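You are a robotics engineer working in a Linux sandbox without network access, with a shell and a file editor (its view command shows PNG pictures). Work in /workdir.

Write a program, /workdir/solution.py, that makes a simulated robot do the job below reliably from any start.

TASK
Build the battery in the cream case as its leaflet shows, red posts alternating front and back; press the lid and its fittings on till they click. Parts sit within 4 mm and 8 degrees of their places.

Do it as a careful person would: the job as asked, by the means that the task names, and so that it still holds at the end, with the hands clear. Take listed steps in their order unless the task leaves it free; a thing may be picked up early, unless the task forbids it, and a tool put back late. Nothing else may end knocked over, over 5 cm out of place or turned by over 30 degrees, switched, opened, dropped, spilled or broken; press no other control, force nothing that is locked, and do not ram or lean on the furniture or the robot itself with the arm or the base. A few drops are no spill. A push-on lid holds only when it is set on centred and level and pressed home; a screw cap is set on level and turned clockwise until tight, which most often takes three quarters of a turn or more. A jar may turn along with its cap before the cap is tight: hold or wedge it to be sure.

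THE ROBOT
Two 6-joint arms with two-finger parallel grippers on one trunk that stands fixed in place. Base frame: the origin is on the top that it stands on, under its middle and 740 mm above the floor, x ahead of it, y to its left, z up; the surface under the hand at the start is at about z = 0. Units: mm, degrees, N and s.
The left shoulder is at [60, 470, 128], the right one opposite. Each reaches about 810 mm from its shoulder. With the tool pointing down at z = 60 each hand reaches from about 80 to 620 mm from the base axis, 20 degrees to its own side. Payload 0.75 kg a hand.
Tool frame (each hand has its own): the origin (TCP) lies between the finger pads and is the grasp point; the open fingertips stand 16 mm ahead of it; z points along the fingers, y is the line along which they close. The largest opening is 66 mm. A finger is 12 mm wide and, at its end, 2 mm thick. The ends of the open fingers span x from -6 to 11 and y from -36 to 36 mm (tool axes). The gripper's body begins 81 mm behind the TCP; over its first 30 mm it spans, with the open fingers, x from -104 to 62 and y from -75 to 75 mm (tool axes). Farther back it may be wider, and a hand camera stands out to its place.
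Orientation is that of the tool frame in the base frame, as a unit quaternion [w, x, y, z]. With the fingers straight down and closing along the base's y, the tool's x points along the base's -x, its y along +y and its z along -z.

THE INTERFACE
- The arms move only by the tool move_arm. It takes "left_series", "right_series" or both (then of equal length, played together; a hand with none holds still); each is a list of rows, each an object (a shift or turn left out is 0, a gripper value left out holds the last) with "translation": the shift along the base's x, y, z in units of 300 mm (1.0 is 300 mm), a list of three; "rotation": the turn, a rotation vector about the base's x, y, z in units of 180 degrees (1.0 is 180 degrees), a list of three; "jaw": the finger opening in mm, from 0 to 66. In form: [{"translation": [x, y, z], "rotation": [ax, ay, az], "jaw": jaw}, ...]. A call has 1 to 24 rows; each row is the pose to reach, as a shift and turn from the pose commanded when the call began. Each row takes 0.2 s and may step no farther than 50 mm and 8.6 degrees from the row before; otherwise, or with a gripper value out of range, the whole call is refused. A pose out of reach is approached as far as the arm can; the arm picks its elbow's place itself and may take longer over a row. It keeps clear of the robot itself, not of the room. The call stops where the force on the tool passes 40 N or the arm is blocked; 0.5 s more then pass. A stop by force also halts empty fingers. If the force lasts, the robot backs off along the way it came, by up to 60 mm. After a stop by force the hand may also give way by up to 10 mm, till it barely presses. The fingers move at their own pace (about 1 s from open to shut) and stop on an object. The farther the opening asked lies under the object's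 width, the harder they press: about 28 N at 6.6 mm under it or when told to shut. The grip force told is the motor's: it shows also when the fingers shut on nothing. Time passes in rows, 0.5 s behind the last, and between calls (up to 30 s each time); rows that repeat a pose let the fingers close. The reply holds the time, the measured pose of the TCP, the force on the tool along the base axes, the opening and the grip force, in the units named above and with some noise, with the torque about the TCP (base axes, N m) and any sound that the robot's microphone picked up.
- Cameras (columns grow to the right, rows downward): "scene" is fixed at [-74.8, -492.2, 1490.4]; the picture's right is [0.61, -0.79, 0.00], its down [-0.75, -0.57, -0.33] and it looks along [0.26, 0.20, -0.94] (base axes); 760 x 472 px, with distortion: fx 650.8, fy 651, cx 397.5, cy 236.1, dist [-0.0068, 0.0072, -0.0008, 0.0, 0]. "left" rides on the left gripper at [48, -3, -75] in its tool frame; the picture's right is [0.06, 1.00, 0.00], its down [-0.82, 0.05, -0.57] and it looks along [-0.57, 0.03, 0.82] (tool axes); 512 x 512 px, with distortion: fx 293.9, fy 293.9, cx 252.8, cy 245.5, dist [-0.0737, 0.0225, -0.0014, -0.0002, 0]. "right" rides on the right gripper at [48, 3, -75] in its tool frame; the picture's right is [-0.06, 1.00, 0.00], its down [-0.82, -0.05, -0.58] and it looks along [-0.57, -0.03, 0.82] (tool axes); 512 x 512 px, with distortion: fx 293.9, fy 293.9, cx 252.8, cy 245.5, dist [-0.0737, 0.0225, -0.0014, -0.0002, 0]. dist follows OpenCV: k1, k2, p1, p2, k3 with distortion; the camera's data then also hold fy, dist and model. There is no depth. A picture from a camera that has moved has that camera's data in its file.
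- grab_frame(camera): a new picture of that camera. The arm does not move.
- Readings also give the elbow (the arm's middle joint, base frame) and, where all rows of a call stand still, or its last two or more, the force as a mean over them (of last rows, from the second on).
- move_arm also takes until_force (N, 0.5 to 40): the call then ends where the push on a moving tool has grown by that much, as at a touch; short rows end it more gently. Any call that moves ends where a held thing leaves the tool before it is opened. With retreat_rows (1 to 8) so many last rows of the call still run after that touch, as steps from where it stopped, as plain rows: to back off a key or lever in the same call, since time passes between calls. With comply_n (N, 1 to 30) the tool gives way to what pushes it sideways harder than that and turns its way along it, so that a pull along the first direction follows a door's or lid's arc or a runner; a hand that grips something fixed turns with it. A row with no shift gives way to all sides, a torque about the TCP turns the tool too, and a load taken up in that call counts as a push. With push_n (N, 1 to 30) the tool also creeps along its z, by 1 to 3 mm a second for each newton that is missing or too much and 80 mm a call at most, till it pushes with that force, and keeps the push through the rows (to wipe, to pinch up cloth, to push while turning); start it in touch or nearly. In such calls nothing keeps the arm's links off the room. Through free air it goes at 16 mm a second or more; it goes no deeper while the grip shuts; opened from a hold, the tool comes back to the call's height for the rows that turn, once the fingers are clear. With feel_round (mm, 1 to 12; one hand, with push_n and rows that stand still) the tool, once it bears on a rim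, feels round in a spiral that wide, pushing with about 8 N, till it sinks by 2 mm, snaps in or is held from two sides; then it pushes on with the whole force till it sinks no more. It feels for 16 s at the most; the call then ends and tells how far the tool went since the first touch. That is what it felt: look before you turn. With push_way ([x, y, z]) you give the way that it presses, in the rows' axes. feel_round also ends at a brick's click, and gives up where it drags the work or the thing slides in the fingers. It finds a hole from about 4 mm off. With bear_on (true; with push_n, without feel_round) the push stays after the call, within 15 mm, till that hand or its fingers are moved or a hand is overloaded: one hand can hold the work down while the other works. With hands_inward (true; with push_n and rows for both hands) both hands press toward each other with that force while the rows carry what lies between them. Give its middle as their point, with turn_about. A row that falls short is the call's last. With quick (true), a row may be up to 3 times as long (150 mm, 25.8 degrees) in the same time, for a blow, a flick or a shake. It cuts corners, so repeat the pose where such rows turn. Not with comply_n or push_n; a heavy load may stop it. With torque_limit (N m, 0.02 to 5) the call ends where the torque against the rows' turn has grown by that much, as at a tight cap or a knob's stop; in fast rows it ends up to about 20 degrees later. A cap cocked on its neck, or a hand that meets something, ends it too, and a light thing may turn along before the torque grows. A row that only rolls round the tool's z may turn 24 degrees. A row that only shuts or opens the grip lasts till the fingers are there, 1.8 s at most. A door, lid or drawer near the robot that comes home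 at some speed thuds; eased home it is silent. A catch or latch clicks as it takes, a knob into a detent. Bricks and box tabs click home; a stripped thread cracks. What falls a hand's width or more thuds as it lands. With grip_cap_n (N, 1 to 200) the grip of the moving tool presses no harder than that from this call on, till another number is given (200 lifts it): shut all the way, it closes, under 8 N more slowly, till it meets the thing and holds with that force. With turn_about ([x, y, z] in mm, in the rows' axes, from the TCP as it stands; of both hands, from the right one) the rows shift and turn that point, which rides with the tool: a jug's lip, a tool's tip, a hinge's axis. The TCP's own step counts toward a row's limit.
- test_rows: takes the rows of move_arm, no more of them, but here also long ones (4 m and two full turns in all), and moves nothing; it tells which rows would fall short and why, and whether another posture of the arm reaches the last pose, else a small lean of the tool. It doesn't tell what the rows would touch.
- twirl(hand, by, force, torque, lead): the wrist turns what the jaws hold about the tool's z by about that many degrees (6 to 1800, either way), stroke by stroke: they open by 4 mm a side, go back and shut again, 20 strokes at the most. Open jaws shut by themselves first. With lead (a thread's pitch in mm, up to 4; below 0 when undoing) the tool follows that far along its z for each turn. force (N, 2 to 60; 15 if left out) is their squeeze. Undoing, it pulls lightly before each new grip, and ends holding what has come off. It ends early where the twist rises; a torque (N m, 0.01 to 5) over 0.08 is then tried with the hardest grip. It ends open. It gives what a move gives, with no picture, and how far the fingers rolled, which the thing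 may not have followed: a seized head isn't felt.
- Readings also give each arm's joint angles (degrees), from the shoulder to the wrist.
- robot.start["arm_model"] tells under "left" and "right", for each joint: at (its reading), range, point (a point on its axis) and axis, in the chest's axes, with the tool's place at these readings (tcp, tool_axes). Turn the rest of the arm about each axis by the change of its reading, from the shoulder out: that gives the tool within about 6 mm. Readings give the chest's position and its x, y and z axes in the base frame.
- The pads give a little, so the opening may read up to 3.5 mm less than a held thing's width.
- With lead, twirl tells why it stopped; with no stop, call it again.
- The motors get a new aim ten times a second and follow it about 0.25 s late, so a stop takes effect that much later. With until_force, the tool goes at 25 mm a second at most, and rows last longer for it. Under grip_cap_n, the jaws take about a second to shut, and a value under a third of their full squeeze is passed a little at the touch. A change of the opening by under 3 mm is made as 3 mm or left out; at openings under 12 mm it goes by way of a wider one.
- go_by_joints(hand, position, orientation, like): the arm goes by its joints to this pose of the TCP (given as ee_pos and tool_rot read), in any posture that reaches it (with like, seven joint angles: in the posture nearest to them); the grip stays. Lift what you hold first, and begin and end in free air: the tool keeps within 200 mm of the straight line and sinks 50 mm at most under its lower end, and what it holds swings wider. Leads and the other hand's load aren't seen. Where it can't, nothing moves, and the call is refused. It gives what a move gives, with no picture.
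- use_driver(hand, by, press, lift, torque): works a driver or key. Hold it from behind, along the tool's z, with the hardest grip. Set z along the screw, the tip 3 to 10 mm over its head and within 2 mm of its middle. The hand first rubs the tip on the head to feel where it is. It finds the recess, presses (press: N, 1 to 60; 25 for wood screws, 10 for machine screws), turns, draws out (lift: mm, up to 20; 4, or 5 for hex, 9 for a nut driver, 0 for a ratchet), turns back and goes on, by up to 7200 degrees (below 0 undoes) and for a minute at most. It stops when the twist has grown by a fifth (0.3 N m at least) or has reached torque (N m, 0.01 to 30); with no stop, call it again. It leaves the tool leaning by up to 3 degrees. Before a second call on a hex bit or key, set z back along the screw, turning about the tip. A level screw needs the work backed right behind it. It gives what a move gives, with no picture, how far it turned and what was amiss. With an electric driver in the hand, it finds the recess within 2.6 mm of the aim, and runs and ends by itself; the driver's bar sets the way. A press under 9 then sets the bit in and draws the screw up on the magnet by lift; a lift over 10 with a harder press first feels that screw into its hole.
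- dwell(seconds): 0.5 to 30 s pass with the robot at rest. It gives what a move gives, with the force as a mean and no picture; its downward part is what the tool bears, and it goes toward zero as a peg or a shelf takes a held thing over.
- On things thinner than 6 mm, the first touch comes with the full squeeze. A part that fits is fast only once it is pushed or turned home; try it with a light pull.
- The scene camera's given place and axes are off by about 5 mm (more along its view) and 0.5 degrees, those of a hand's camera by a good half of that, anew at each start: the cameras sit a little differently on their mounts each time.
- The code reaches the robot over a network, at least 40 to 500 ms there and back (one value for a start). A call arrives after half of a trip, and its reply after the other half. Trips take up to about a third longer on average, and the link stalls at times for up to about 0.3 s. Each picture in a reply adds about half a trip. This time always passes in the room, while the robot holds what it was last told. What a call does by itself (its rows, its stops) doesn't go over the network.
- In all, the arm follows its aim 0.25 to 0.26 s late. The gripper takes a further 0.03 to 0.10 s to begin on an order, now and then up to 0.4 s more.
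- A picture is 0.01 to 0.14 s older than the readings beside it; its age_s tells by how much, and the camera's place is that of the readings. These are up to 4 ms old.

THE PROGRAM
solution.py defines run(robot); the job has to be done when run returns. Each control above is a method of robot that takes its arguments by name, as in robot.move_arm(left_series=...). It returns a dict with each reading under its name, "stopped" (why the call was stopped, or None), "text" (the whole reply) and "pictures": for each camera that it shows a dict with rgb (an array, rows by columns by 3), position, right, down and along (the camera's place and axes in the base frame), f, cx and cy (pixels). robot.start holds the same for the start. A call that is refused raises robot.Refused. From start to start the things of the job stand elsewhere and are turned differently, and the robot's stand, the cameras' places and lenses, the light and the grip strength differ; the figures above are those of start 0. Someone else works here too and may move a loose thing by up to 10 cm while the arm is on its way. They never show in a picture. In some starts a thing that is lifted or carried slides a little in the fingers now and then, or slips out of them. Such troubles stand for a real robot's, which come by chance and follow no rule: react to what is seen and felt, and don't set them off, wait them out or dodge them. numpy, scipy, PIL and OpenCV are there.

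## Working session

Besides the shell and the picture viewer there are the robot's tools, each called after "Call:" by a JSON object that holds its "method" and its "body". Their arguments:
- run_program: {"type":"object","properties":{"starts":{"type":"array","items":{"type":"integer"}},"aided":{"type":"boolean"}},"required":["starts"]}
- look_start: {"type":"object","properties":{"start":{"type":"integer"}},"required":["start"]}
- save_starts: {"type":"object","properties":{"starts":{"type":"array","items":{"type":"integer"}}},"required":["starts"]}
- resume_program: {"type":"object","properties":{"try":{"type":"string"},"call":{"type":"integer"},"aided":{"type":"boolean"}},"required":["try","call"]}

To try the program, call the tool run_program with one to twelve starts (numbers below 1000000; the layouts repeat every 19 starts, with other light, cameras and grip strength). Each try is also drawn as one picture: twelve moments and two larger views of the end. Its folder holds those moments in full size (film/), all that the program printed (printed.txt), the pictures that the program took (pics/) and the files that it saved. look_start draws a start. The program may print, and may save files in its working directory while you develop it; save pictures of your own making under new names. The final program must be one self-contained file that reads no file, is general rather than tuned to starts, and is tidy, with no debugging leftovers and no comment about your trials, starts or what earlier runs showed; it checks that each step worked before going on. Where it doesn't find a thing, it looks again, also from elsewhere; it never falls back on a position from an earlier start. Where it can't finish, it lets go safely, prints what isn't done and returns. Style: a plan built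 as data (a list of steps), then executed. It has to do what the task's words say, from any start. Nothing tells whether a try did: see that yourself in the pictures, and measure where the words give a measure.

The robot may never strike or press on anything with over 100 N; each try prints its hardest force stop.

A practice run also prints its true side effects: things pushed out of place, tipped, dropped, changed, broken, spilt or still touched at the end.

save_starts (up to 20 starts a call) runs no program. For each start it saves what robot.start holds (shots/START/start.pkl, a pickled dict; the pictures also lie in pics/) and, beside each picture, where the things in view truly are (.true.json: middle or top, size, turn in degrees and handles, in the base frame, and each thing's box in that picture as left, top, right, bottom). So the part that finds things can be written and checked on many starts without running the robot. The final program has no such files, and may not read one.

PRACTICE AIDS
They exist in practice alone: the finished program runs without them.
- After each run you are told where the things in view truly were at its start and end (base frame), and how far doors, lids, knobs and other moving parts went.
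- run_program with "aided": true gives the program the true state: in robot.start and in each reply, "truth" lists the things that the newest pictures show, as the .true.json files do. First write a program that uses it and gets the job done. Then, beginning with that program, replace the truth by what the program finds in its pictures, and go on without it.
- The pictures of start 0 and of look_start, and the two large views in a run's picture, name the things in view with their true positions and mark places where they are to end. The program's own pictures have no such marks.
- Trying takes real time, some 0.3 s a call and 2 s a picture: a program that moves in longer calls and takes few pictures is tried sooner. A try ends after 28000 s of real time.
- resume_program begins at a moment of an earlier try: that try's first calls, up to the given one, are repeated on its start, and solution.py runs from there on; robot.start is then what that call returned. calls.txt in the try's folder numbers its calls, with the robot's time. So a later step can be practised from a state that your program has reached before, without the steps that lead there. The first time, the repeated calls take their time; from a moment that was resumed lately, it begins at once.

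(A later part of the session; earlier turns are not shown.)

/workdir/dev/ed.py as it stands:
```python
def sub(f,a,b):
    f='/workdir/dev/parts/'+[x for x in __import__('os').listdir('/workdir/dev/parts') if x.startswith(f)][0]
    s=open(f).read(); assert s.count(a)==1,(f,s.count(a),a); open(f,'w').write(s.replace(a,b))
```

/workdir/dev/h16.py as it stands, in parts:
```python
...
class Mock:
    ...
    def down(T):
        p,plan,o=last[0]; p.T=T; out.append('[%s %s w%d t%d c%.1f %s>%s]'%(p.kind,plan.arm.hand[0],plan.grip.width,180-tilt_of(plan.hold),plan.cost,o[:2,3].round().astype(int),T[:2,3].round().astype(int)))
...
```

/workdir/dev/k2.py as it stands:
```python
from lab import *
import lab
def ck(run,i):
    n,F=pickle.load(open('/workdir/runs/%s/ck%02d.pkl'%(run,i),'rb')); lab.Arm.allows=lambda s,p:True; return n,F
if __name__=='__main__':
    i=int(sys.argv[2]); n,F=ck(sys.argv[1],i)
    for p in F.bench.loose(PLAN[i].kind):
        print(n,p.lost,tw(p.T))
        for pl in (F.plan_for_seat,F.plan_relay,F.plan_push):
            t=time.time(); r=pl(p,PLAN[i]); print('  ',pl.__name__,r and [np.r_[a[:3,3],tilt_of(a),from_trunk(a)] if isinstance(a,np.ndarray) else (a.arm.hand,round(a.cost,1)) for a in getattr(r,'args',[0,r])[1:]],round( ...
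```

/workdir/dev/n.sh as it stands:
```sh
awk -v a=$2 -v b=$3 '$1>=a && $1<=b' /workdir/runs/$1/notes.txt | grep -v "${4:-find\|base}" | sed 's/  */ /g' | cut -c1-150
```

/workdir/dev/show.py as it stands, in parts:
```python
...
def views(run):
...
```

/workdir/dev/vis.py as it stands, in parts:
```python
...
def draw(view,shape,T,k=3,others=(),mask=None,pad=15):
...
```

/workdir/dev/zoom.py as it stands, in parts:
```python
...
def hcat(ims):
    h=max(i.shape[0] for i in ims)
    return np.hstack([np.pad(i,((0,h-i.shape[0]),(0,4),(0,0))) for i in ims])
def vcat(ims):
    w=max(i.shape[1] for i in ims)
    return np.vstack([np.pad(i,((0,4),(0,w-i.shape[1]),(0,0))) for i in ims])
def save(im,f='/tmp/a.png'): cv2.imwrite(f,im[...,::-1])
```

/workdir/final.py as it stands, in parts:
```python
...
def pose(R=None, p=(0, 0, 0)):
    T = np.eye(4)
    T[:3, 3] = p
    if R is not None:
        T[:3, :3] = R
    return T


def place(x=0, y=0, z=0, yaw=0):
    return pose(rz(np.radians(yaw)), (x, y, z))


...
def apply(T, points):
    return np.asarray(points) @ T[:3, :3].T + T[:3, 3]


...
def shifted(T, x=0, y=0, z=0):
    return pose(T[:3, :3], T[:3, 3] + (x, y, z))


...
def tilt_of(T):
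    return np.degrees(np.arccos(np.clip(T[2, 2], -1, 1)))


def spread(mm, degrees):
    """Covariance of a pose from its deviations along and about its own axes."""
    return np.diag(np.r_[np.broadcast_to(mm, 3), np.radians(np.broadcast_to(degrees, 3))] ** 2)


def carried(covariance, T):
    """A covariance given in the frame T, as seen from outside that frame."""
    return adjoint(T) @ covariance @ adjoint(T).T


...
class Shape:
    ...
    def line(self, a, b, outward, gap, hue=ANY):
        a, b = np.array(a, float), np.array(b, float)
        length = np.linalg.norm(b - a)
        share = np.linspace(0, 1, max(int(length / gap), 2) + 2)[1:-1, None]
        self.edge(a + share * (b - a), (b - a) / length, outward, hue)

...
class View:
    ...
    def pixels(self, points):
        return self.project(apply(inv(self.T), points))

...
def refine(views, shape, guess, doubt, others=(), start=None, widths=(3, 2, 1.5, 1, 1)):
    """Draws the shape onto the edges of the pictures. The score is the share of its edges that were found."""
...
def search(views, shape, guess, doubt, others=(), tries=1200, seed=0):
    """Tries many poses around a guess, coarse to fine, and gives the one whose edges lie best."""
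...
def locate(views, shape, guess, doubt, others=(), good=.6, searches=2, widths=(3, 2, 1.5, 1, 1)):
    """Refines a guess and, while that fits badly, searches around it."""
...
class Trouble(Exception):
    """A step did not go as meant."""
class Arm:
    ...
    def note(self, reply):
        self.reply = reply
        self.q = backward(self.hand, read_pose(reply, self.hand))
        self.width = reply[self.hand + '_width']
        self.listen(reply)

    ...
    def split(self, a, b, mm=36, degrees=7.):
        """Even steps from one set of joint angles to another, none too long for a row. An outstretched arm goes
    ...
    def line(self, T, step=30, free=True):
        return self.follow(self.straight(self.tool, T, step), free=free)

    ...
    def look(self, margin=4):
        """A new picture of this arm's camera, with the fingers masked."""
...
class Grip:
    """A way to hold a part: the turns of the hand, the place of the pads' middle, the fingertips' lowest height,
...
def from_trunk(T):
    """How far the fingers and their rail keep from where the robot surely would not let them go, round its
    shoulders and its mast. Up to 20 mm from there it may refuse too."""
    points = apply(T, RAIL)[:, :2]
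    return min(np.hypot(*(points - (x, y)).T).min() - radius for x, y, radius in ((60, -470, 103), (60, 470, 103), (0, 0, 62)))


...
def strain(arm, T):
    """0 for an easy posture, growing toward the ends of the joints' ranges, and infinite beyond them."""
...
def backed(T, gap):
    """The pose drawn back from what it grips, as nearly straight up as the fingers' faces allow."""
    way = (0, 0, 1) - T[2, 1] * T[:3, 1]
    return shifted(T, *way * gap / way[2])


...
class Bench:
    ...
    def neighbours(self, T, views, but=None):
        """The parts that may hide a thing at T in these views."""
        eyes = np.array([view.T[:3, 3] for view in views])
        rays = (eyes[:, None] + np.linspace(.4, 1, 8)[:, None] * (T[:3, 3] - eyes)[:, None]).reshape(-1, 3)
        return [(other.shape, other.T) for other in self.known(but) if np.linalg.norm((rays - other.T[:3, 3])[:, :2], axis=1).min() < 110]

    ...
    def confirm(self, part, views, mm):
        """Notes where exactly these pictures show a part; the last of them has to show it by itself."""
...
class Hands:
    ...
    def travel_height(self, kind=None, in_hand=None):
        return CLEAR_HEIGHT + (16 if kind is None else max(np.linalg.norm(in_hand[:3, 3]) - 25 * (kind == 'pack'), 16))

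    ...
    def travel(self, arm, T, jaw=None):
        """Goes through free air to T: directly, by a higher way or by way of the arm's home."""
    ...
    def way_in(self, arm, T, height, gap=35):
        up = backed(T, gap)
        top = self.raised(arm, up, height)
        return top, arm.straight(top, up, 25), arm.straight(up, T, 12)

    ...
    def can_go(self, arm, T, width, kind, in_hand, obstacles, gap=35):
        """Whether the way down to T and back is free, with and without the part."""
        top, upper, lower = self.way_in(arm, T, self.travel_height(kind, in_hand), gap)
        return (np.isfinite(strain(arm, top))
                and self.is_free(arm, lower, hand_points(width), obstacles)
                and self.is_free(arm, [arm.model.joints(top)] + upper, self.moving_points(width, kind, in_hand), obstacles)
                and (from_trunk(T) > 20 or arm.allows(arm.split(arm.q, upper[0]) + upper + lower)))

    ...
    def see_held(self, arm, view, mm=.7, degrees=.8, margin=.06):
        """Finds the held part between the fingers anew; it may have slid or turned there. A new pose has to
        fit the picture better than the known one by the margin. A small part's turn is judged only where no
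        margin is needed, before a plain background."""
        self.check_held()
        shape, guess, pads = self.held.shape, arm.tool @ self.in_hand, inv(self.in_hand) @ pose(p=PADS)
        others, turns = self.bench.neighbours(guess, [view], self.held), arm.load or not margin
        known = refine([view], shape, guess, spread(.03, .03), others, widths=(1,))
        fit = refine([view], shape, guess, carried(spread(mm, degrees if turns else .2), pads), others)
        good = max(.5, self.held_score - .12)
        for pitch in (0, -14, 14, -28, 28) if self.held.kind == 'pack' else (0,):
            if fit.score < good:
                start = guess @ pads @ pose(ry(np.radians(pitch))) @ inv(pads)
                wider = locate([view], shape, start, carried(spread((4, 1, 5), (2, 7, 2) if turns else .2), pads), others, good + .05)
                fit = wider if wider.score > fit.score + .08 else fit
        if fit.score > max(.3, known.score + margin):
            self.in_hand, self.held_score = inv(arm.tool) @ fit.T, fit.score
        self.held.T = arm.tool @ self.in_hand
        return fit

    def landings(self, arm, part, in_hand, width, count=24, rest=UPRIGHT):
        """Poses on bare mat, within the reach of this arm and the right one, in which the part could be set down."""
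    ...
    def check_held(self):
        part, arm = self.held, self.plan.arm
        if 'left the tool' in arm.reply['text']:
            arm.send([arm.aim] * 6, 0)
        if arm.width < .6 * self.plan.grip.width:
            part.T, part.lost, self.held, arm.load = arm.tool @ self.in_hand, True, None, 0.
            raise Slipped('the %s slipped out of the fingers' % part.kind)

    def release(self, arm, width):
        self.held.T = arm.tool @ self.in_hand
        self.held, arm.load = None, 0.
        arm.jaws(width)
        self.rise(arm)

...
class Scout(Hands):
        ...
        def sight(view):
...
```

```bash
cd /workdir/dev; ./n.sh 036_start29 872 926 "base\|confirm\|press\|inspect" | cut -c1-100; ./n.sh 037_start55 790 850 "base\|confirm\|press\|inspect" | cut -c1-100; ./n.sh 030_start21 750 790 "base\|confirm\|press\|inspect" | cut -c1-100; grep -h "held" ../runs/037_start{40,44,55,39,41}/notes.txt | awk '$4<0.35 && $4>0' | sed 's/  */ /g' | cut -c1-80 | head -30
```

```text
 878 1024 held 0.63 -> 0.69 [-0.31 0.25 0.19 0.06 -0.08 0.01]
 882 1030 see 0.57 [ 0.1 0.49 6.61 -0.28 -0.23 0.31]
 884 1033 see 0.56 [ 1. 0.01 7.4 -0.43 -0.45 -0.21]
 886 1036 see 0.55 [ 0.53 -1. 6.32 -0.58 -0.51 -0.26]
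 888 1040 see 0.54 [-0.36 0.32 6.57 -0.25 -0.31 -0.27]
 889 1041 sunk 6.6 [-1.5, -4.3, -0.1]
 891 1042 held 0.54 -> 0.82 [-4.08 0.03 5.29 0. 0.02 -0. ]
 891 1042 lowered 0.82 [ 2.06 3.76 -5.1 -0.07 -0.02 0.3 ] [5.0, 10.5, 3.6] None
 898 1050 STEP 18 black cap cpu 87
 898 1050 direct [ 379.99 -345.48 -0.51 0.2 -0.05 -0. ] 0.0 180
 910 1062 held 0.22 -> 0.71 [-0.96 0.22 0.71 -0.1 -0.27 0.01]
 914 1065 see 0.53 [-1.82 -0.05 7.55 0.04 0.13 0.25]
 916 1068 see 0.45 [-0.51 -0.82 5.52 0.3 -0.59 0.2 ]
 918 1072 see 0.46 [-0.04 0.03 5.51 0.46 -0.73 0.19]
 919 1073 sunk 6.5 [-0.2, -1.3, 1.6]
 921 1074 held 0.55 -> 0.85 [-4.33 -0.02 5.66 0. 0.02 0. ]
 921 1074 lowered 0.85 [-3.86 2.58 -6.82 0.08 0.09 0.21] [2.1, 2.8, 2.0] None
 792 1076 held 0.42 -> 0.72 [-0.92 0.01 1.5 -0.08 -0.51 0.03]
 796 1088 held 0.22 -> 0.61 [-0.44 0.1 3.3 0.02 0. -0. ]
 798 1090 see 0.53 [ 0.33 -0.66 7.72 -0.14 0.05 0.24]
 800 1093 see 0.46 [ 0.06 -1.76 3.68 0.36 -0.03 0.36]
 802 1097 see 0.48 [ 0.09 -1.79 3.34 0.37 -0.01 0.31]
 804 1101 see 0.56 [-0.1 0.23 3.07 0.88 0.03 0.29]
 806 1103 see 0.50 [-0. -0.23 5.28 1.16 -0.03 0.39]
 807 1104 sunk 4.9 [-1.9, -2.7, 0.9]
 809 1106 held 0.44 -> 0.57 [ 3.78 -0.08 -5.6 0. 0. -0. ]
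 809 1106 lowered 0.57 [ 2.85 2.09 4.97 -0.13 0.1 0.09] [-0.2, -0.4, 3.0] None
 816 1114 STEP 18 black cap cpu 158
 816 1114 direct [ 403.19 -453.64 0.26 -0.02 -0.14 -0. ] 0.0 180
 827 1126 otherwise black cap 0.43 71 0.39 94 89
 830 1131 held 0.16 -> 0.77 [-1.31 -0.17 3.47 -0.21 -0.47 -0.01]
 832 1134 held 0.31 -> 0.65 [ 0.23 -0.03 0.8 0. -0.03 -0. ]
 834 1136 see 0.46 [ 0.27 0.37 7.52 -0.08 0.19 0.05]
 836 1140 see 0.52 [-1.69 0.33 5.61 -0.41 -0.92 0.13]
 838 1144 see 0.46 [-0.27 0.13 5.02 -0.49 -1.33 0.01]
 839 1146 sunk 5.5 [-0.9, -1.0, 0.8]
 841 1147 lowered 0.64 [-0.13 0.13 -1.21 0. 0.16 -0.04] [0.4, 0.9, 3.6] None
 752 925 held 0.40 -> 0.75 [ 1.2 0.19 -2.88 -0.15 2.3 -0.01]
 757 934 held 0.46 -> 0.61 [ 1.26 0.06 -1.74 -0. -0. 0. ]
 757 934 see 0.61 [ 0.79 -1.76 9.05 -0.27 0.35 0.12]
 759 937 see 0.54 [ 0.51 -0.1 5.39 -0.41 0.48 -0.03]
 760 939 sunk -1.8 [-3.5, -7.1, 8.4]
 761 940 sunk -1.8 [-3.0, -6.6, 12.1]
 764 942 held 0.47 -> 0.81 [-0.33 0.02 0.59 -0.04 -1.28 0.01]
 767 945 see 0.62 [ 1.07 -0.57 7.38 -0.25 0.38 0.16]
 769 948 see 0.55 [-0.35 -0.88 6.86 -0.43 0.61 -0.02]
 771 952 see 0.53 [ 0.43 -0.63 7.8 -0.26 0.45 -0.03]
 773 955 held 0.41 -> 0.49 [ 5.19 0.47 -7.47 0. -0.01 0. ]
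 773 955 see 0.49 [ 1.61 3.89 9.71 -0.02 0.21 -0.09]
 775 958 see 0.51 [ 0.52 2.23 8.56 -0.28 0.44 -0.2 ]
 777 962 see 0.34 [-0.18 1.01 8.57 -0.65 0.79 -0.12]
 779 965 held 0.32 -> 0.59 [-4.26 -0.13 6.71 -0. -0. -0. ]
 779 965 see 0.59 [-3.54 -3.89 1.93 -0.82 1.25 0.09]
 781 968 see 0.55 [-1.14 -2.12 2.05 -0.26 0.69 0.06]
 783 972 sunk -1.1 [-2.7, -4.6, 10.5]
 784 973 sunk -1.1 [-5.7, -9.6, 13.3]
 787 977 held 0.55 -> 0.58 [-0.29 -0.19 0.16 -0.13 0.57 -0.01]
 790 980 see 0.49 [-2.06 -1.38 9.73 0.03 0.7 0.17]
 143 245 held 0.29 -> 0.59 [ 0.14 1.04 0.3 -0.19 0.1 -0.53]
 174 294 held 0.34 -> 0.57 [-0.66 -0.5 -0.99 0.07 0.55 -0.02]
 255 424 held 0.15 -> 0.69 [ 2.89 0.08 13.3 2.29 2. 2.35]
 279 464 held 0.27 -> 0.64 [-2.31 -0.22 8.6 -0.4 2.17 3.35]
 363 597 held 0.23 -> 0.72 [-0.56 -0.03 8.94 0.41 0.73 0.37]
 736 1138 held 0.14 -> 0.80 [ 1.17 -0.08 3.65 -0.17 -1.07 -0.26]
 738 1144 held 0.20 -> 0.83 [ 0.6 0. 3.79 0.07 -1.75 -0.06]
 788 1217 held 0.32 -> 0.55 [-0.85 0.52 0.41 -0.36 -0.35 0.06]
 961 1462 held 0.26 -> 0.79 [ 0.74 -0.21 0.48 -0.38 0.03 0.07]
 146 227 held 0.29 -> 0.69 [ 0.18 0.95 2.24 0.59 0.32 -0.01]
 182 278 held 0.23 -> 0.70 [-1.32 -0.02 5.41 -0.43 2.2 -0.6 ]
 295 430 held 0.25 -> 0.63 [-2.52 -0.11 8.52 -0.93 -0.11 -0.77]
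 525 730 held 0.31 -> 0.76 [ 1.69 0.1 0.22 -0.38 -0.23 -0.13]
 653 955 held 0.31 -> 0.59 [ 0.47 0.1 0.55 0.04 -0.02 -0.08]
 854 1208 held 0.30 -> 0.73 [ 0.13 -0.03 2.5 -0. -0.02 0.02]
 886 1252 held 0.06 -> 0.77 [ 1.83 -0.18 3.57 0.22 -6.57 0.31]
 991 1403 held 0.31 -> 0.94 [-0.05 0.36 1.08 0.09 0.04 0.02]
 139 231 held 0.28 -> 0.70 [ 0.1 0.7 0.14 0.03 0.24 -0.05]
 196 317 held 0.30 -> 0.47 [-0.29 0.31 1.48 1.55 -0.22 0.64]
 199 325 held 0.24 -> 0.58 [-2.71 -0.28 4.51 -1.05 4.77 -0.75]
 229 368 held 0.17 -> 0.51 [ 0.37 0.64 -0.33 0.06 0.15 -0.37]
 284 446 held 0.34 -> 0.70 [-0.16 -0.17 6.19 -0.05 0.23 0.76]
 796 1088 held 0.22 -> 0.61 [-0.44 0.1 3.3 0.02 0. -0. ]
 830 1131 held 0.16 -> 0.77 [-1.31 -0.17 3.47 -0.21 -0.47 -0.01]
 832 1134 held 0.31 -> 0.65 [ 0.23 -0.03 0.8 0. -0.03 -0. ]
 244 335 held 0.21 -> 0.66 [-0.63 -0.04 0.13 0.18 -0.12 0.01]
 324 436 held 0.30 -> 0.72 [0.14 0.23 3.93 1.03 0.05 0.23]
 802 1029 held 0.23 -> 0.68 [-0.74 0.04 2.97 -0. 0.07 -0.01]
 144 255 held 0.34 -> 0.66 [ 0.93 -0.07 6.76 0.35 -1. -0.49]
 199 337 held 0.28 -> 0.61 [-1.49 0.02 -1.33 -0.62 -0.43 0.16]
```

```bash
cd /workdir/dev; python3 - <<'E'
import glob,re,numpy as np,collections
first=collections.defaultdict(list)
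for f in sorted(glob.glob('/workdir/runs/03[067]_*/notes.txt')):
    step=''; C=collections.Counter(); new=False; prev=0; H=collections.defaultdict(list)
    for l in open(f):
        w=l.split()
        if 'STEP' in l: step=' '.join(w[3:6])
        if 'direct' in l: new=True; tilt=int(w[-1])
        if 'confirm' in l: prev=int(w[0])
        m=re.search(r'(\d+) +\d+ +held ([\d.]+) -> ([\d.]+) \[(.*)\]',l)
        if m:
            v=np.array(m.group(4).split(),float); H[step].append((round(v[:3]@(.78,0,.62),1),round(v[:3]@(-.62,0,.78),1)))
            if new and int(w[0])-prev<6: first[step.split(' ',1)[1][:5]].append(H[step][-1])
            new=False
        if ' sunk' in l: C[step]+=1; H[step].append('s' if float(w[3])>1.3 else 'X')
    for s,c in C.items():
        if c>2: print(f.split('/')[3][2:],s,c,str(H[s]).replace('np.float64','').replace('(','').replace(')','').replace("'",'')[:170])
for k,v in first.items(): print(k,len(v),np.percentile(v,[10,50,90],axis=0).T.round(1).tolist())
E
```

```text
0_start21 0 pack in 3 [0.2, -0.7, 0.0, 0.3, 0.1, -0.1, X, X, -0.1, -0.3, s, -0.2, -0.3]
0_start21 14 charge eye 6 [-0.8, -3.0, -0.1, -2.1, X, X, 0.1, 0.7, -0.6, -9.0, 0.8, 7.9, X, X, -0.1, 0.3, X, s]
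0_start30 18 black cap 3 [0.4, -0.1, 0.1, 3.2, s, s, -0.0, 0.3, 2.0, 7.1, -0.2, -2.9, s]
6_start23 13 lid cpu 3 [-0.8, -0.9, X, X, s]
6_start23 18 black cap 3 [-0.3, 0.9, -0.0, -0.1, s, 0.0, 6.2, 1.4, 5.2, s, s, -0.1, -4.7]
6_start24 0 pack in 4 [-0.4, -0.4, 0.0, 0.1, -0.0, -0.2, 0.1, 0.1, -0.1, 0.1, 0.1, -0.0, s, s, 1.5, 1.3, 0.1, -0.3, 0.4, 0.2, s, s]
6_start24 6 link from 3 [0.1, 0.8, X, X, -0.2, -0.1, s]
6_start28 14 charge eye 3 [-0.5, -0.4, X, X, -0.0, -0.3, s]
6_start29 0 pack in 3 [-0.1, -0.2, -0.1, 0.1, X, X, -0.4, 0.3, s]
6_start29 14 charge eye 5 [-1.7, -2.3, -0.3, -3.8, X, X, 0.1, 3.8, X, X, 0.0, 0.1, s]
7_start39 11 pillar on 3 [-0.2, 0.2, X, X, s]
7_start40 14 charge eye 8 [0.1, 0.3, -0.3, -4.5, X, X, -0.4, 0.8, 0.2, 0.0, X, X, -0.1, 1.1, 0.6, 3.2, X, X, 0.0, -0.6, -0.0, -0.6, X, s, -0.1, 0.4]
7_start44 14 charge eye 3 [0.3, -0.3, -0.1, -0.0, X, X, 0.4, 0.3, -0.3, -0.2, s]
7_start68 14 charge eye 6 [0.6, -0.7, X, X, 0.1, -0.0, X, X, 0.0, -0.1, X, s]
pack  186 [[-0.4, 0.0, 0.4], [-0.4, 0.2, 0.7]]
link  154 [[-0.5, 0.0, 0.5], [-0.6, 0.0, 0.7]]
pilla 57 [[-0.6, -0.2, 0.2], [-0.5, -0.1, 0.2]]
lid c 27 [[-0.8, -0.1, 0.6], [-0.7, 0.0, 0.3]]
charg 27 [[-1.0, -0.1, 0.2], [-1.0, -0.5, 0.2]]
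vent  55 [[-0.7, -0.2, 0.4], [-0.6, -0.1, 0.5]]
red c 23 [[-0.4, 0.0, 0.3], [-0.5, 0.2, 0.8]]
black 28 [[-0.5, 0.1, 1.2], [-0.1, 0.6, 2.6]]
```

```bash
cd /workdir/dev; sed -n '/^class Fit/,$p' parts/p2_vision.py; grep -n "def spread" -A14 parts/p1_geometry.py; cat m5.py
```

```text
class Fit:
    def __init__(self, T, covariance, score, count):
        self.T, self.covariance, self.score, self.count = T, covariance, score, count
        self.evidence = (score - .35) * count


def refine(views, shape, guess, doubt, others=(), start=None, widths=(3, 2, 1.5, 1, 1)):
    """Draws the shape onto the edges of the pictures. The score is the share of its edges that were found."""
    T, firm = guess if start is None else start, np.linalg.inv(doubt)
    for width in widths:
        found = []
        for view in views:
            places, pixels, normals, hues = outline(view, shape, T, others)
            if len(places):
                seen = inv(view.T) @ T
                slope = np.stack([((view.project(apply(seen, places + .01 * axis)) - pixels) * normals).sum(1) / .01
                                  for axis in np.eye(3)], 1)
                found.append(np.column_stack([slope, np.cross(places, slope), *nearest_steps(view, pixels, normals, hues, width)]))
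        if sum(map(len, found)) < 8:
            return Fit(guess, doubt, 0, 0)
        found = np.vstack(found)
        J, offset, clear = found[:, :6], found[:, 6], found[:, 7]
        step, pull = np.zeros(6), firm @ untwist(inv(guess) @ T)
        for _ in range(3):
            weight = clear / (1 + ((offset - J @ step) / (.6 * width)) ** 2) ** 2
            H = J.T @ (weight[:, None] * J) + firm
            step = np.linalg.solve(H, J.T @ (weight * offset) - pull)
        T = T @ twist(step)
    return Fit(T, np.linalg.inv(H), (clear * (abs(offset - J @ step) < 1)).mean(), len(found))


def search(views, shape, guess, doubt, others=(), tries=1200, seed=0):
    """Tries many poses around a guess, coarse to fine, and gives the one whose edges lie best."""
    rng, edges = np.random.default_rng(seed), []
    for view in views:
        places, _, normals, hues = outline(view, shape, guess, others)
        chosen = rng.permutation(len(places))[:int(140 / len(views) ** .6)]
        if len(chosen) >= 8:
            edges.append((view, places[chosen], normals[chosen].astype(np.float32), hues[chosen].astype(np.float32)))
    root, middle, scatter, best = np.linalg.cholesky(doubt), np.zeros(6), np.eye(6), np.zeros((1, 6))
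    for blur in (3, 2, 1.5, 1) if edges else ():
        draws = middle + rng.standard_normal((tries, 6)) @ scatter.T
        draws[0] = middle
        moves, steps = draws @ root.T, []
        turns = Rotation.from_rotvec(moves[:, 3:]).as_matrix().transpose(0, 2, 1)
        for view, places, normals, hues in edges:
            image = cv2.GaussianBlur(view.rgb.astype(np.float32), (0, 0), blur)
            scale = blur / 8 / (image @ np.full((3, 1), 1 / 3, np.float32) + 30)
            pixels = view.project(apply(inv(view.T) @ guess, places @ turns + moves[:, None, :3]).astype(np.float32))
            du, dv = (sample(cv2.Sobel(image, -1, *order) * scale, pixels) for order in ((1, 0), (0, 1)))
            inward = -du * normals[:, :1] - dv * normals[:, 1:]
            askew = np.linalg.norm(dv * normals[:, :1] - du * normals[:, 1:], axis=2)
            steps.append(np.where(hues.any(1), (inward * hues).sum(2) - .3 * askew, np.linalg.norm(inward, axis=2) - askew).clip(0))
        steps = np.hstack(steps)
        best = draws[np.argsort(.004 * (draws ** 2).sum(1) - (steps / (steps + .06)).mean(1))[:15]]
        middle = best[:3].mean(0)
        scatter = np.linalg.cholesky(.04 * (best - middle).T @ (best - middle) + .03 * scatter @ scatter.T + 1e-6 * np.eye(6))
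    return guess @ twist(root @ best[0])


def locate(views, shape, guess, doubt, others=(), good=.6, searches=2, widths=(3, 2, 1.5, 1, 1)):
    """Refines a guess and, while that fits badly, searches around it."""
    best = refine(views, shape, guess, doubt, others, widths=widths)
    for seed in range(searches):
        if best.score >= good:
            break
        start = search(views[-4:], shape, guess, doubt, others, seed=seed)
        best = max(best, refine(views, shape, guess, doubt, others, start), key=lambda fit: fit.score)
    return best
84:def spread(mm, degrees):
85-    """Covariance of a pose from its deviations along and about its own axes."""
86-    return np.diag(np.r_[np.broadcast_to(mm, 3), np.radians(np.broadcast_to(degrees, 3))] ** 2)
87-
88-
89-def carried(covariance, T):
90-    """A covariance given in the frame T, as seen from outside that frame."""
91-    return adjoint(T) @ covariance @ adjoint(T).T
92-
93-
94-def pointing(yaw=0, lean=0):
95-    """Tool axes: fingers down, turned by yaw, then leaning about the line along which they close."""
96-    return rz(np.radians(yaw)) @ ry(-np.radians(lean)) @ np.diag([-1., 1, -1])
97-
98-
"""m5.py RUN a b hand kind: calls with the truth of the nearest part"""
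from lab import *
L=load('/workdir/runs/'+sys.argv[1]+'/log.pkl'); h=sys.argv[4]; off=int(os.environ.get('OFF',0)); p=np.zeros(3)
for i in range(int(sys.argv[2]),int(sys.argv[3])):
    n,k,r=L[i-off]; rows=k.get(h+'_series',[]); p=np.array(r.get(h+'_ee_pos',p))
    c=sorted([t for t in r.get('truth') or [] if sys.argv[5] in t['name']],key=lambda t:np.linalg.norm(t['centre']-p))[:1]
    if h+'_ee_pos' in r: print(i,len(rows),p.round(),np.round(r[h+'_wrist_force']),r[h+'_width'],r[h+'_gripper_force'],(r['stopped'] or '')[8:17],r.get('heard',''),[{k:v for k,v in t.items() if k in ('centre','yaw','tilt')} for t in c])
```

```bash
cd /workdir/dev; cat > e102.py <<'E'
from ed import sub
sub('p7','''        fit the picture better than the known one by the margin. A small part's turn is judged only where no
        margin is needed, before a plain background."""
        self.check_held()
        shape, guess, pads = self.held.shape, arm.tool @ self.in_hand, inv(self.in_hand) @ pose(p=PADS)
        others, turns = self.bench.neighbours(guess, [view], self.held), arm.load or not margin
        known = refine([view], shape, guess, spread(.03, .03), others, widths=(1,))
        fit = refine([view], shape, guess, carried(spread(mm, degrees if turns else .2), pads), others)
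''','''        fit the picture better than the known one by the margin. A small part's turn is judged only where no
        margin is needed, before a plain background. A round part's outline tells little of its distance, so it
        is taken to slide only up or down between the pads."""
        self.check_held()
        shape, guess, plumb = self.held.shape, arm.tool @ self.in_hand, KINDS[self.held.kind].round
        pads = inv(self.in_hand) @ pose(ry(np.arctan2(-arm.tool[2, 0], -arm.tool[2, 2])), PADS)
        others, turns = self.bench.neighbours(guess, [view], self.held), arm.load or not margin
        known = refine([view], shape, guess, spread(.03, .03), others, widths=(1,))
        fit = refine([view], shape, guess, carried(spread((.15 if plumb else mm, mm, mm), degrees if turns else .2), pads), others)
''')
sub('p7','''                wider = locate([view], shape, start, carried(spread((4, 1, 5), (2, 7, 2) if turns else .2), pads), others, good + .05)
''','''                doubt = carried(spread((.15 if plumb else 4, 1, 5), (2, 7, 2) if turns else .2), pads)
                wider = locate([view], shape, start, doubt, others, good + .05)
''')
E
python3 e102.py; cat > q9.py <<'E'
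from show import *
from k2 import ck
import types,glob
for run in sys.argv[1:]:
    V=views(run); n,F=ck(run,0); N=open('/workdir/runs/%s/notes.txt'%run).read(); last=None; out=[]
    for n,v in V.items():
        h=[i for i,p in enumerate(v.parts) if p[4] and KINDS[p[0]].round]
        if not h:
            if last is not None and any(abs(np.array(o[1:4])).max()>1.2 for o in out): print(run,n,F.held.kind,' '.join('%d:(%.1f,%.1f|%.1f %.2f)'%o for o in out))
            last=None; out=[]; continue
        for p,(k,T,l,o,hh) in zip(F.bench.parts,v.parts): p.T,p.lost=T,l
        tool=v.T@inv(v.eye); F.held=F.bench.parts[h[0]]; arm=types.SimpleNamespace(tool=tool,load=0); F.check_held=lambda:None
        if last is None: F.in_hand=first=inv(tool)@F.held.T; F.held_score=0; f=F.see_held(arm,v,1.2,(2,.8,2),0)
        else: f=F.see_held(arm,v,*(1.5,1.5)*bool(__import__('re').search(r'\n *%d +\d+ +lowered'%n,N)))
        last=n; d=F.in_hand[:3,3]-first[:3,3]; out.append((n,d[0],d[1],d[2],f.score))
E
timeout 550 python3 q9.py 030_start21 030_start30 036_start23 036_start29 037_start38 037_start40 037_start55 037_start68 037_start44 037_start41 037_start39| cut -c1-330
```

```text
030_start21 811 eye 752:(-0.0,-0.0|-0.4 0.46) 755:(0.1,-0.0|1.2 0.49) 757:(0.0,0.2|0.8 0.42) 759:(-0.1,0.0|-0.1 0.49) 764:(-0.0,0.1|1.2 0.51) 767:(-0.1,0.1|-0.4 0.46) 769:(-0.1,0.1|-0.4 0.42) 771:(-0.1,0.1|-0.4 0.45) 773:(-0.0,0.2|-0.3 0.53) 775:(-0.0,0.2|-0.3 0.55) 777:(-0.0,0.2|-0.3 0.39) 779:(-0.0,0.2|-0.3 0.35) 781:(0.0,0.4|
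030_start30 924 black cap 905:(0.0,0.1|-0.3 0.40) 908:(0.1,0.4|2.9 0.77) 910:(0.1,0.4|2.9 0.68) 912:(0.1,0.4|2.9 0.51) 914:(0.1,0.4|2.9 0.66) 917:(0.1,0.4|2.9 0.49)
036_start23 1033 red cap 1016:(0.1,0.8|-1.2 0.58) 1018:(0.1,0.8|-1.2 0.49) 1020:(0.1,0.8|-1.2 0.45) 1022:(0.1,0.8|-1.2 0.47) 1024:(0.1,0.8|-1.2 0.50) 1027:(0.2,1.6|-1.6 0.45)
036_start23 1124 black cap 1105:(-1.4,0.5|1.6 0.65) 1107:(-1.4,0.5|1.6 0.72) 1109:(-1.4,0.5|1.6 0.55) 1111:(-1.4,0.5|1.6 0.59) 1113:(-1.4,0.5|1.6 0.53) 1117:(-1.4,0.5|1.6 0.39)
036_start29 789 eye 733:(-0.8,0.2|-3.4 0.71) 735:(-0.8,0.2|-3.4 0.71) 737:(-0.8,0.2|-3.4 0.42) 739:(-0.8,0.2|-3.4 0.43) 741:(-0.8,0.2|-3.4 0.41) 743:(-0.8,0.2|-3.4 0.42) 745:(-0.8,0.2|-3.4 0.40) 750:(-0.8,0.2|-3.4 0.67) 753:(-0.8,0.2|-3.4 0.43) 755:(-0.8,0.2|-3.4 0.46) 757:(-0.8,0.2|-3.4 0.44) 759:(-0.8,0.2|-3.4 0.44) 761:(-0.8,
037_start38 993 black cap 969:(2.0,0.3|-2.0 0.48) 971:(2.0,0.3|-2.0 0.41) 973:(2.0,0.3|-2.0 0.38) 975:(2.1,0.9|-2.2 0.53) 977:(2.1,0.4|-2.2 0.47) 979:(2.1,0.4|-2.2 0.48) 982:(1.9,0.4|-1.5 0.47) 984:(1.9,0.4|-1.5 0.50) 987:(2.0,0.3|-1.9 0.48) 989:(2.0,0.3|-1.9 0.50)
037_start38 1022 black cap 1005:(0.4,-0.2|-1.5 0.61) 1007:(0.4,-0.2|-1.5 0.53) 1009:(0.4,-0.2|-1.5 0.42) 1011:(0.4,-0.2|-1.5 0.44) 1014:(0.3,-0.0|-1.2 0.68)
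037_start40 657 pillar 641:(-0.2,-0.1|-1.3 0.78) 644:(-0.2,0.1|-1.5 0.64) 646:(-0.2,0.1|-1.5 0.60) 648:(-0.2,0.1|-1.5 0.63) 650:(-0.2,0.1|-1.5 0.62) 653:(-0.2,0.1|-1.5 0.66)
037_start55 816 red cap 792:(-1.0,0.0|-0.1 0.71) 796:(-1.0,0.1|2.3 0.62) 798:(-1.0,0.1|2.3 0.53) 800:(-1.0,0.1|2.3 0.49) 802:(-1.0,0.1|2.3 0.55) 804:(-1.0,0.1|2.3 0.58) 806:(-1.0,0.1|2.3 0.52) 809:(-1.0,0.1|2.3 0.37)
037_start55 849 black cap 830:(-1.1,-0.0|1.2 0.72) 832:(-1.0,-0.0|2.2 0.61) 834:(-1.0,-0.0|2.2 0.45) 836:(-1.0,-0.0|2.2 0.48) 838:(-1.0,-0.0|2.2 0.46) 841:(-1.0,-0.0|2.2 0.62)
```

```bash
cd /workdir/dev; cat > q10.py <<'E'
from show import *
A=[];B=[];k=3;R=42
for run,cs in (('030_start21',(752,755)),('036_start29',(733,750)),('037_start40',None),('037_start68',None),('037_start37',None),('037_start46',None)):
    V=views(run); H=[n for n,v in V.items() if any(p[0]=='eye' and p[4] for p in v.parts)]
    n=H[0] if cs is None else cs[0]; v=V[n]; v2=V[H[H.index(n)+1]]
    T=[p[1] for p in v2.parts if p[4]][0]; T=v.T@inv(v2.T)@T
    u=v.pixels(apply(T,KINDS['eye'].middle)).clip(R,511-R).astype(int); sl=np.s_[int((u[1]-R)*k):int((u[1]+R)*k),int((u[0]-R)*k):int((u[0]+R)*k)]
    im=np.ascontiguousarray(draw(v,[(KINDS['eye'].shape,T)],k,crop=False)[sl]); cv2.putText(im,run[-2:]+' '+str(n),(5,20),0,.6,(255,255,0),2); B.append(im)
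    A.append(cv2.resize(np.array(v.rgb),None,fx=k,fy=k,interpolation=cv2.INTER_CUBIC)[sl])
    print(run,round(tilt_of(v.T@inv(v.eye))),[(m,[(t['centre'],t['tilt']) for t in V[m].truth or [] if 'eye' in t['name']],apply([p[1] for p in V[m].parts if p[0]=='eye'][0],(0,0,10)).round(1).tolist()) for m in [max(x for x in V if x<n)]+H[H.index(n):][:3]])
save(vcat([hcat(A),hcat(B)]))
E
timeout 550 python3 q10.py
```

```text
030_start21 179 [(749, [], [511.7, -387.5, 10.0]), (752, [], [509.0, -387.5, 172.5]), (755, [], [280.1, -43.4, 173.9]), (757, [], [282.2, -45.5, 141.9])]
036_start29 179 [(730, [], [473.6, -450.7, 10.3]), (733, [], [471.3, -452.3, 172.0]), (735, [], [247.7, -126.6, 176.3]), (737, [], [246.6, -128.4, 143.4])]
037_start40 180 [(771, [], [511.2, -386.4, 10.5]), (774, [], [510.3, -386.4, 176.4]), (777, [], [281.9, -47.2, 175.4]), (779, [], [283.8, -45.8, 143.4])]
037_start68 179 [(713, [], [471.0, -258.6, 10.0]), (716, [], [469.9, -258.9, 174.6]), (718, [], [317.0, -109.8, 175.1]), (720, [], [315.6, -111.8, 144.4])]
037_start37 180 [(680, [], [252.9, -371.5, 10.1]), (683, [], [251.9, -371.0, 175.1]), (685, [], [286.9, -134.8, 173.4]), (687, [], [288.4, -134.4, 142.1])]
037_start46 179 [(731, [], [385.7, -341.9, 10.5]), (734, [], [383.2, -341.6, 171.4]), (736, [], [252.3, -143.0, 174.8]), (738, [], [251.1, -144.7, 144.0])]
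```

View /tmp/a.png

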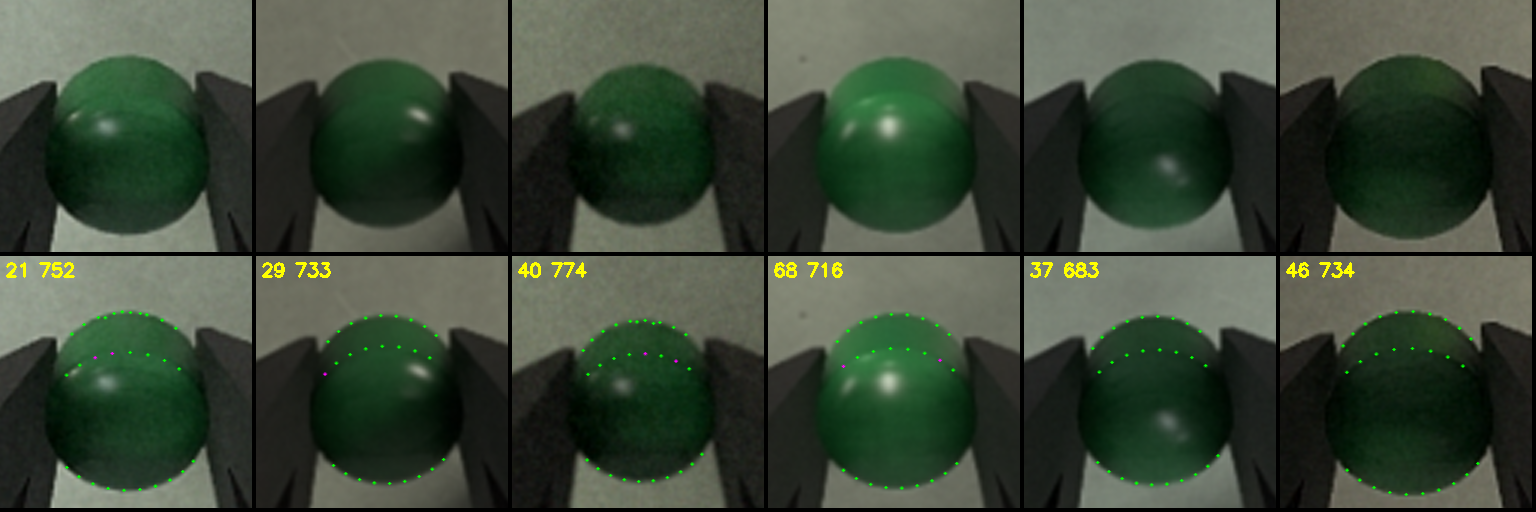

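```bash
cd /workdir/dev; cat > e103.py <<'E'
from ed import sub
sub('p7','''margin is needed, before a plain background. A round part's outline tells little of its distance, so it
        is taken to slide only up or down between the pads."""''','''margin is needed, before a plain background; elsewhere a round part is taken to slide only up or down."""''')
sub('p7','''KINDS[self.held.kind].round
        pads''','''KINDS[self.held.kind].round and margin
        pads''')
sub('p5','''RAIL = np.array([(x, y, z) for x in (-18, 20) for y in range(-75, 76, 15) for z in (-100, -70)] + [(2.7, -18, 16), (2.7, 18, 16)])
''','''RAIL = np.array([(x, y, z) for x in (-18, 20) for y in range(-75, 76, 15) for z in (-100, -70)])
''')
sub('p5','''    shoulders and its mast. Up to 20 mm from there it may refuse too."""
    points = apply(T, RAIL)[:, :2]
''','''    shoulders and its mast and from 32 mm above the table on. Up to 24 mm from there it may refuse too."""
    fingers = [(2.7, y, 16 - max(32 - apply(T, TIPS)[2], 0)) for y in (-18, 18)]
    points = apply(T, np.vstack([RAIL, fingers]))[:, :2]
''')
sub('p5','''    """The pose drawn back from what it grips, as nearly straight up as the fingers' faces allow."""
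    way = (0, 0, 1) - T[2, 1] * T[:3, 1]
    return shifted(T, *way * gap / way[2])
''','''    """The pose drawn back from what it grips: as nearly straight up as the fingers' faces and the trunk allow."""
    up = (0, 0, 1) - T[2, 1] * T[:3, 1]
    way = max((way / way[2] for way in (up, up - T[:3, 2], up - 4 * T[:3, 2]) if way is up or way[2] > .5 * np.linalg.norm(way)),
              key=lambda way: min(from_trunk(shifted(T, *35 * way)), 24))
    return shifted(T, *gap * way)
''')
sub('p5','''    spare = [Grip(turns, (0, 0, pads), pads - 7, width, 9, 50),
''','''    spare = [*(Grip(turns, (0, 0, z), z - 7, width, 9, 50) for z in {pads, min(pads, 16)}),
''')
sub('p7','''                up = shifted(arm.tool, z=max(clear - arm.tool[2, 3], 0))
''','''                gap = max(clear - arm.tool[2, 3], 0)
                up = shifted(arm.tool, z=gap) if from_trunk(shifted(arm.tool, z=gap)) > 24 else backed(arm.tool, gap)
''')
sub('p7','''(from_trunk(T) > 20 or arm.allows''','''(from_trunk(T) > 28 or arm.allows''')
sub('p6_','''        """Notes where exactly these pictures show a part; the last of them has to show it by itself."""
        kind, fit = KINDS[part.kind], self.fit(part, part.T, views, mm)
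''','''        """Notes where exactly these pictures show a part; the last of them has to show it by itself.
        False where its place is out of their sight."""
        kind, fit = KINDS[part.kind], self.fit(part, part.T, views, mm)
        if fit.count < 15:
            return False
''')
sub('p6_','''            raise Trouble('the %s is not where it was' % part.kind)
        self.put(part, fit.T)
''','''            raise Trouble('the %s is not where it was' % part.kind)
        self.put(part, fit.T)
        return True
''')
sub('p7','''        for mm, gap, pace in ((5, 39.5, 30), (2, 1.5, 12)):
            views.append(arm.look())
            self.bench.confirm(part, views, mm)
''','''        for gap, pace in ((39.5, 30), (1.5, 12)):
            views.append(arm.look())
            seen = self.bench.confirm(part, views, 2 if seen else 5)
''')
sub('p7','''        arm, views = plan.arm, []
        part.tried''','''        arm, views, seen = plan.arm, [], False
        part.tried''')
sub('p7','''        arm, part = self.plan.arm, self.held
        self.travel(arm, self.way_in(arm, landing @ inv(self.in_hand), self.travel_height(part.kind, self.in_hand))[0])
        for gap in (15, -1.5):
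            self.see_held(arm, arm.look(2))
            arm.line(shifted(landing @ inv(self.in_hand), z=gap), 25 if gap > 0 else 6, free=gap > 0)
        self.release(arm, self.plan.grip.opening)
''','''        """Sets the held part down on a landing or, where the hand has no room there as the part is now held, on another."""
        arm, part, width = self.plan.arm, self.held, self.plan.grip.opening

        def free(T):
            tool, obstacles = shifted(T @ inv(self.in_hand), z=5), self.bench.obstacles(part)
            return np.isfinite(strain(arm, tool)) and self.can_go(arm, tool, width, part.kind, self.in_hand, obstacles)
        for _ in range(3):
            if not free(landing):
                landing = next((T for _, T in self.landings(arm, part, self.in_hand, width, rest=place(z=landing[2, 3]) @ pose(landing[:3, :3]))[:20]
                                if free(T)), None)
                note('  other landing', landing is not None)
                if landing is None:
                    raise Trouble('the %s cannot be set down as it is held' % part.kind)
            self.travel(arm, self.way_in(arm, landing @ inv(self.in_hand), self.travel_height(part.kind, self.in_hand))[0])
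            self.see_held(arm, arm.look(2))
            if free(landing):
                break
        if not all(arm.line(backed(landing @ inv(self.in_hand), gap), 25) for gap in (35, 15)):
            raise Trouble('something is in the way of the %s' % part.kind)
        self.see_held(arm, arm.look(2))
        arm.line(shifted(landing @ inv(self.in_hand), z=-1.5), 6, free=False)
        self.release(arm, width)
''')
E
python3 e103.py; timeout 550 python3 q9.py 030_start21 036_start29 037_start38 037_start40 037_start55 | cut -c1-330
```

```text
030_start21 687 pillar 669:(0.6,0.4|-1.6 0.69) 671:(0.6,0.4|-1.6 0.68) 673:(0.6,0.4|-1.6 0.72) 675:(0.6,0.4|-1.6 0.65) 677:(0.6,0.4|-1.6 0.72) 679:(0.6,0.4|-1.6 0.66) 683:(0.6,0.4|-1.6 0.58)
030_start21 811 eye 752:(2.2,0.3|-3.0 0.75) 755:(2.2,0.3|-3.0 0.59) 757:(2.2,0.3|-3.0 0.51) 759:(2.2,0.3|-3.0 0.47) 764:(2.2,0.3|-3.0 0.60) 767:(2.2,0.3|-3.0 0.54) 769:(2.2,0.3|-3.0 0.46) 771:(2.2,0.3|-3.0 0.52) 773:(2.2,0.3|-3.0 0.43) 775:(2.2,0.3|-3.0 0.56) 777:(2.2,0.3|-2.6 0.58) 779:(2.2,0.3|-2.6 0.56) 781:(2.2,0.3|-2.6 0.54
036_start29 789 eye 733:(-1.1,0.2|-2.7 0.70) 735:(-1.1,0.2|-2.7 0.71) 737:(-1.1,0.2|-2.7 0.45) 739:(-1.1,0.2|-2.7 0.41) 741:(-1.1,0.2|-2.7 0.42) 743:(-1.1,0.2|-2.7 0.45) 745:(-1.1,0.2|-2.7 0.40) 750:(-1.1,0.2|-2.7 0.78) 753:(-1.1,0.2|-2.7 0.42) 755:(-1.1,0.2|-2.7 0.50) 757:(-1.1,0.2|-2.7 0.48) 759:(-1.1,0.2|-2.7 0.45) 761:(-1.1,
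037_start38 993 black cap 969:(-1.1,0.2|-0.4 0.86) 971:(-1.1,0.2|-0.4 0.64) 973:(-1.1,0.2|-0.4 0.49) 975:(-1.1,0.2|-0.4 0.56) 977:(-1.1,0.2|-0.4 0.49) 979:(-1.1,0.2|-0.4 0.53) 982:(-1.3,0.4|0.2 0.66) 984:(-1.3,0.4|0.2 0.72) 987:(-1.3,0.4|0.2 0.83) 989:(-1.3,0.4|0.2 0.84)
037_start55 816 red cap 792:(-1.1,0.0|1.5 0.72) 796:(-1.2,0.1|4.2 0.60) 798:(-1.2,0.1|4.2 0.51) 800:(-1.2,0.1|4.2 0.46) 802:(-1.2,0.1|4.2 0.46) 804:(-1.2,0.1|4.2 0.53) 806:(-1.2,0.1|4.2 0.48) 809:(-1.2,0.1|4.2 0.43)
037_start55 849 black cap 830:(-1.5,-0.1|3.5 0.77) 832:(-1.5,-0.1|4.5 0.65) 834:(-1.5,-0.1|4.5 0.48) 836:(-1.5,-0.1|4.5 0.45) 838:(-1.5,-0.1|4.5 0.44) 841:(-1.5,-0.1|4.5 0.60)
```

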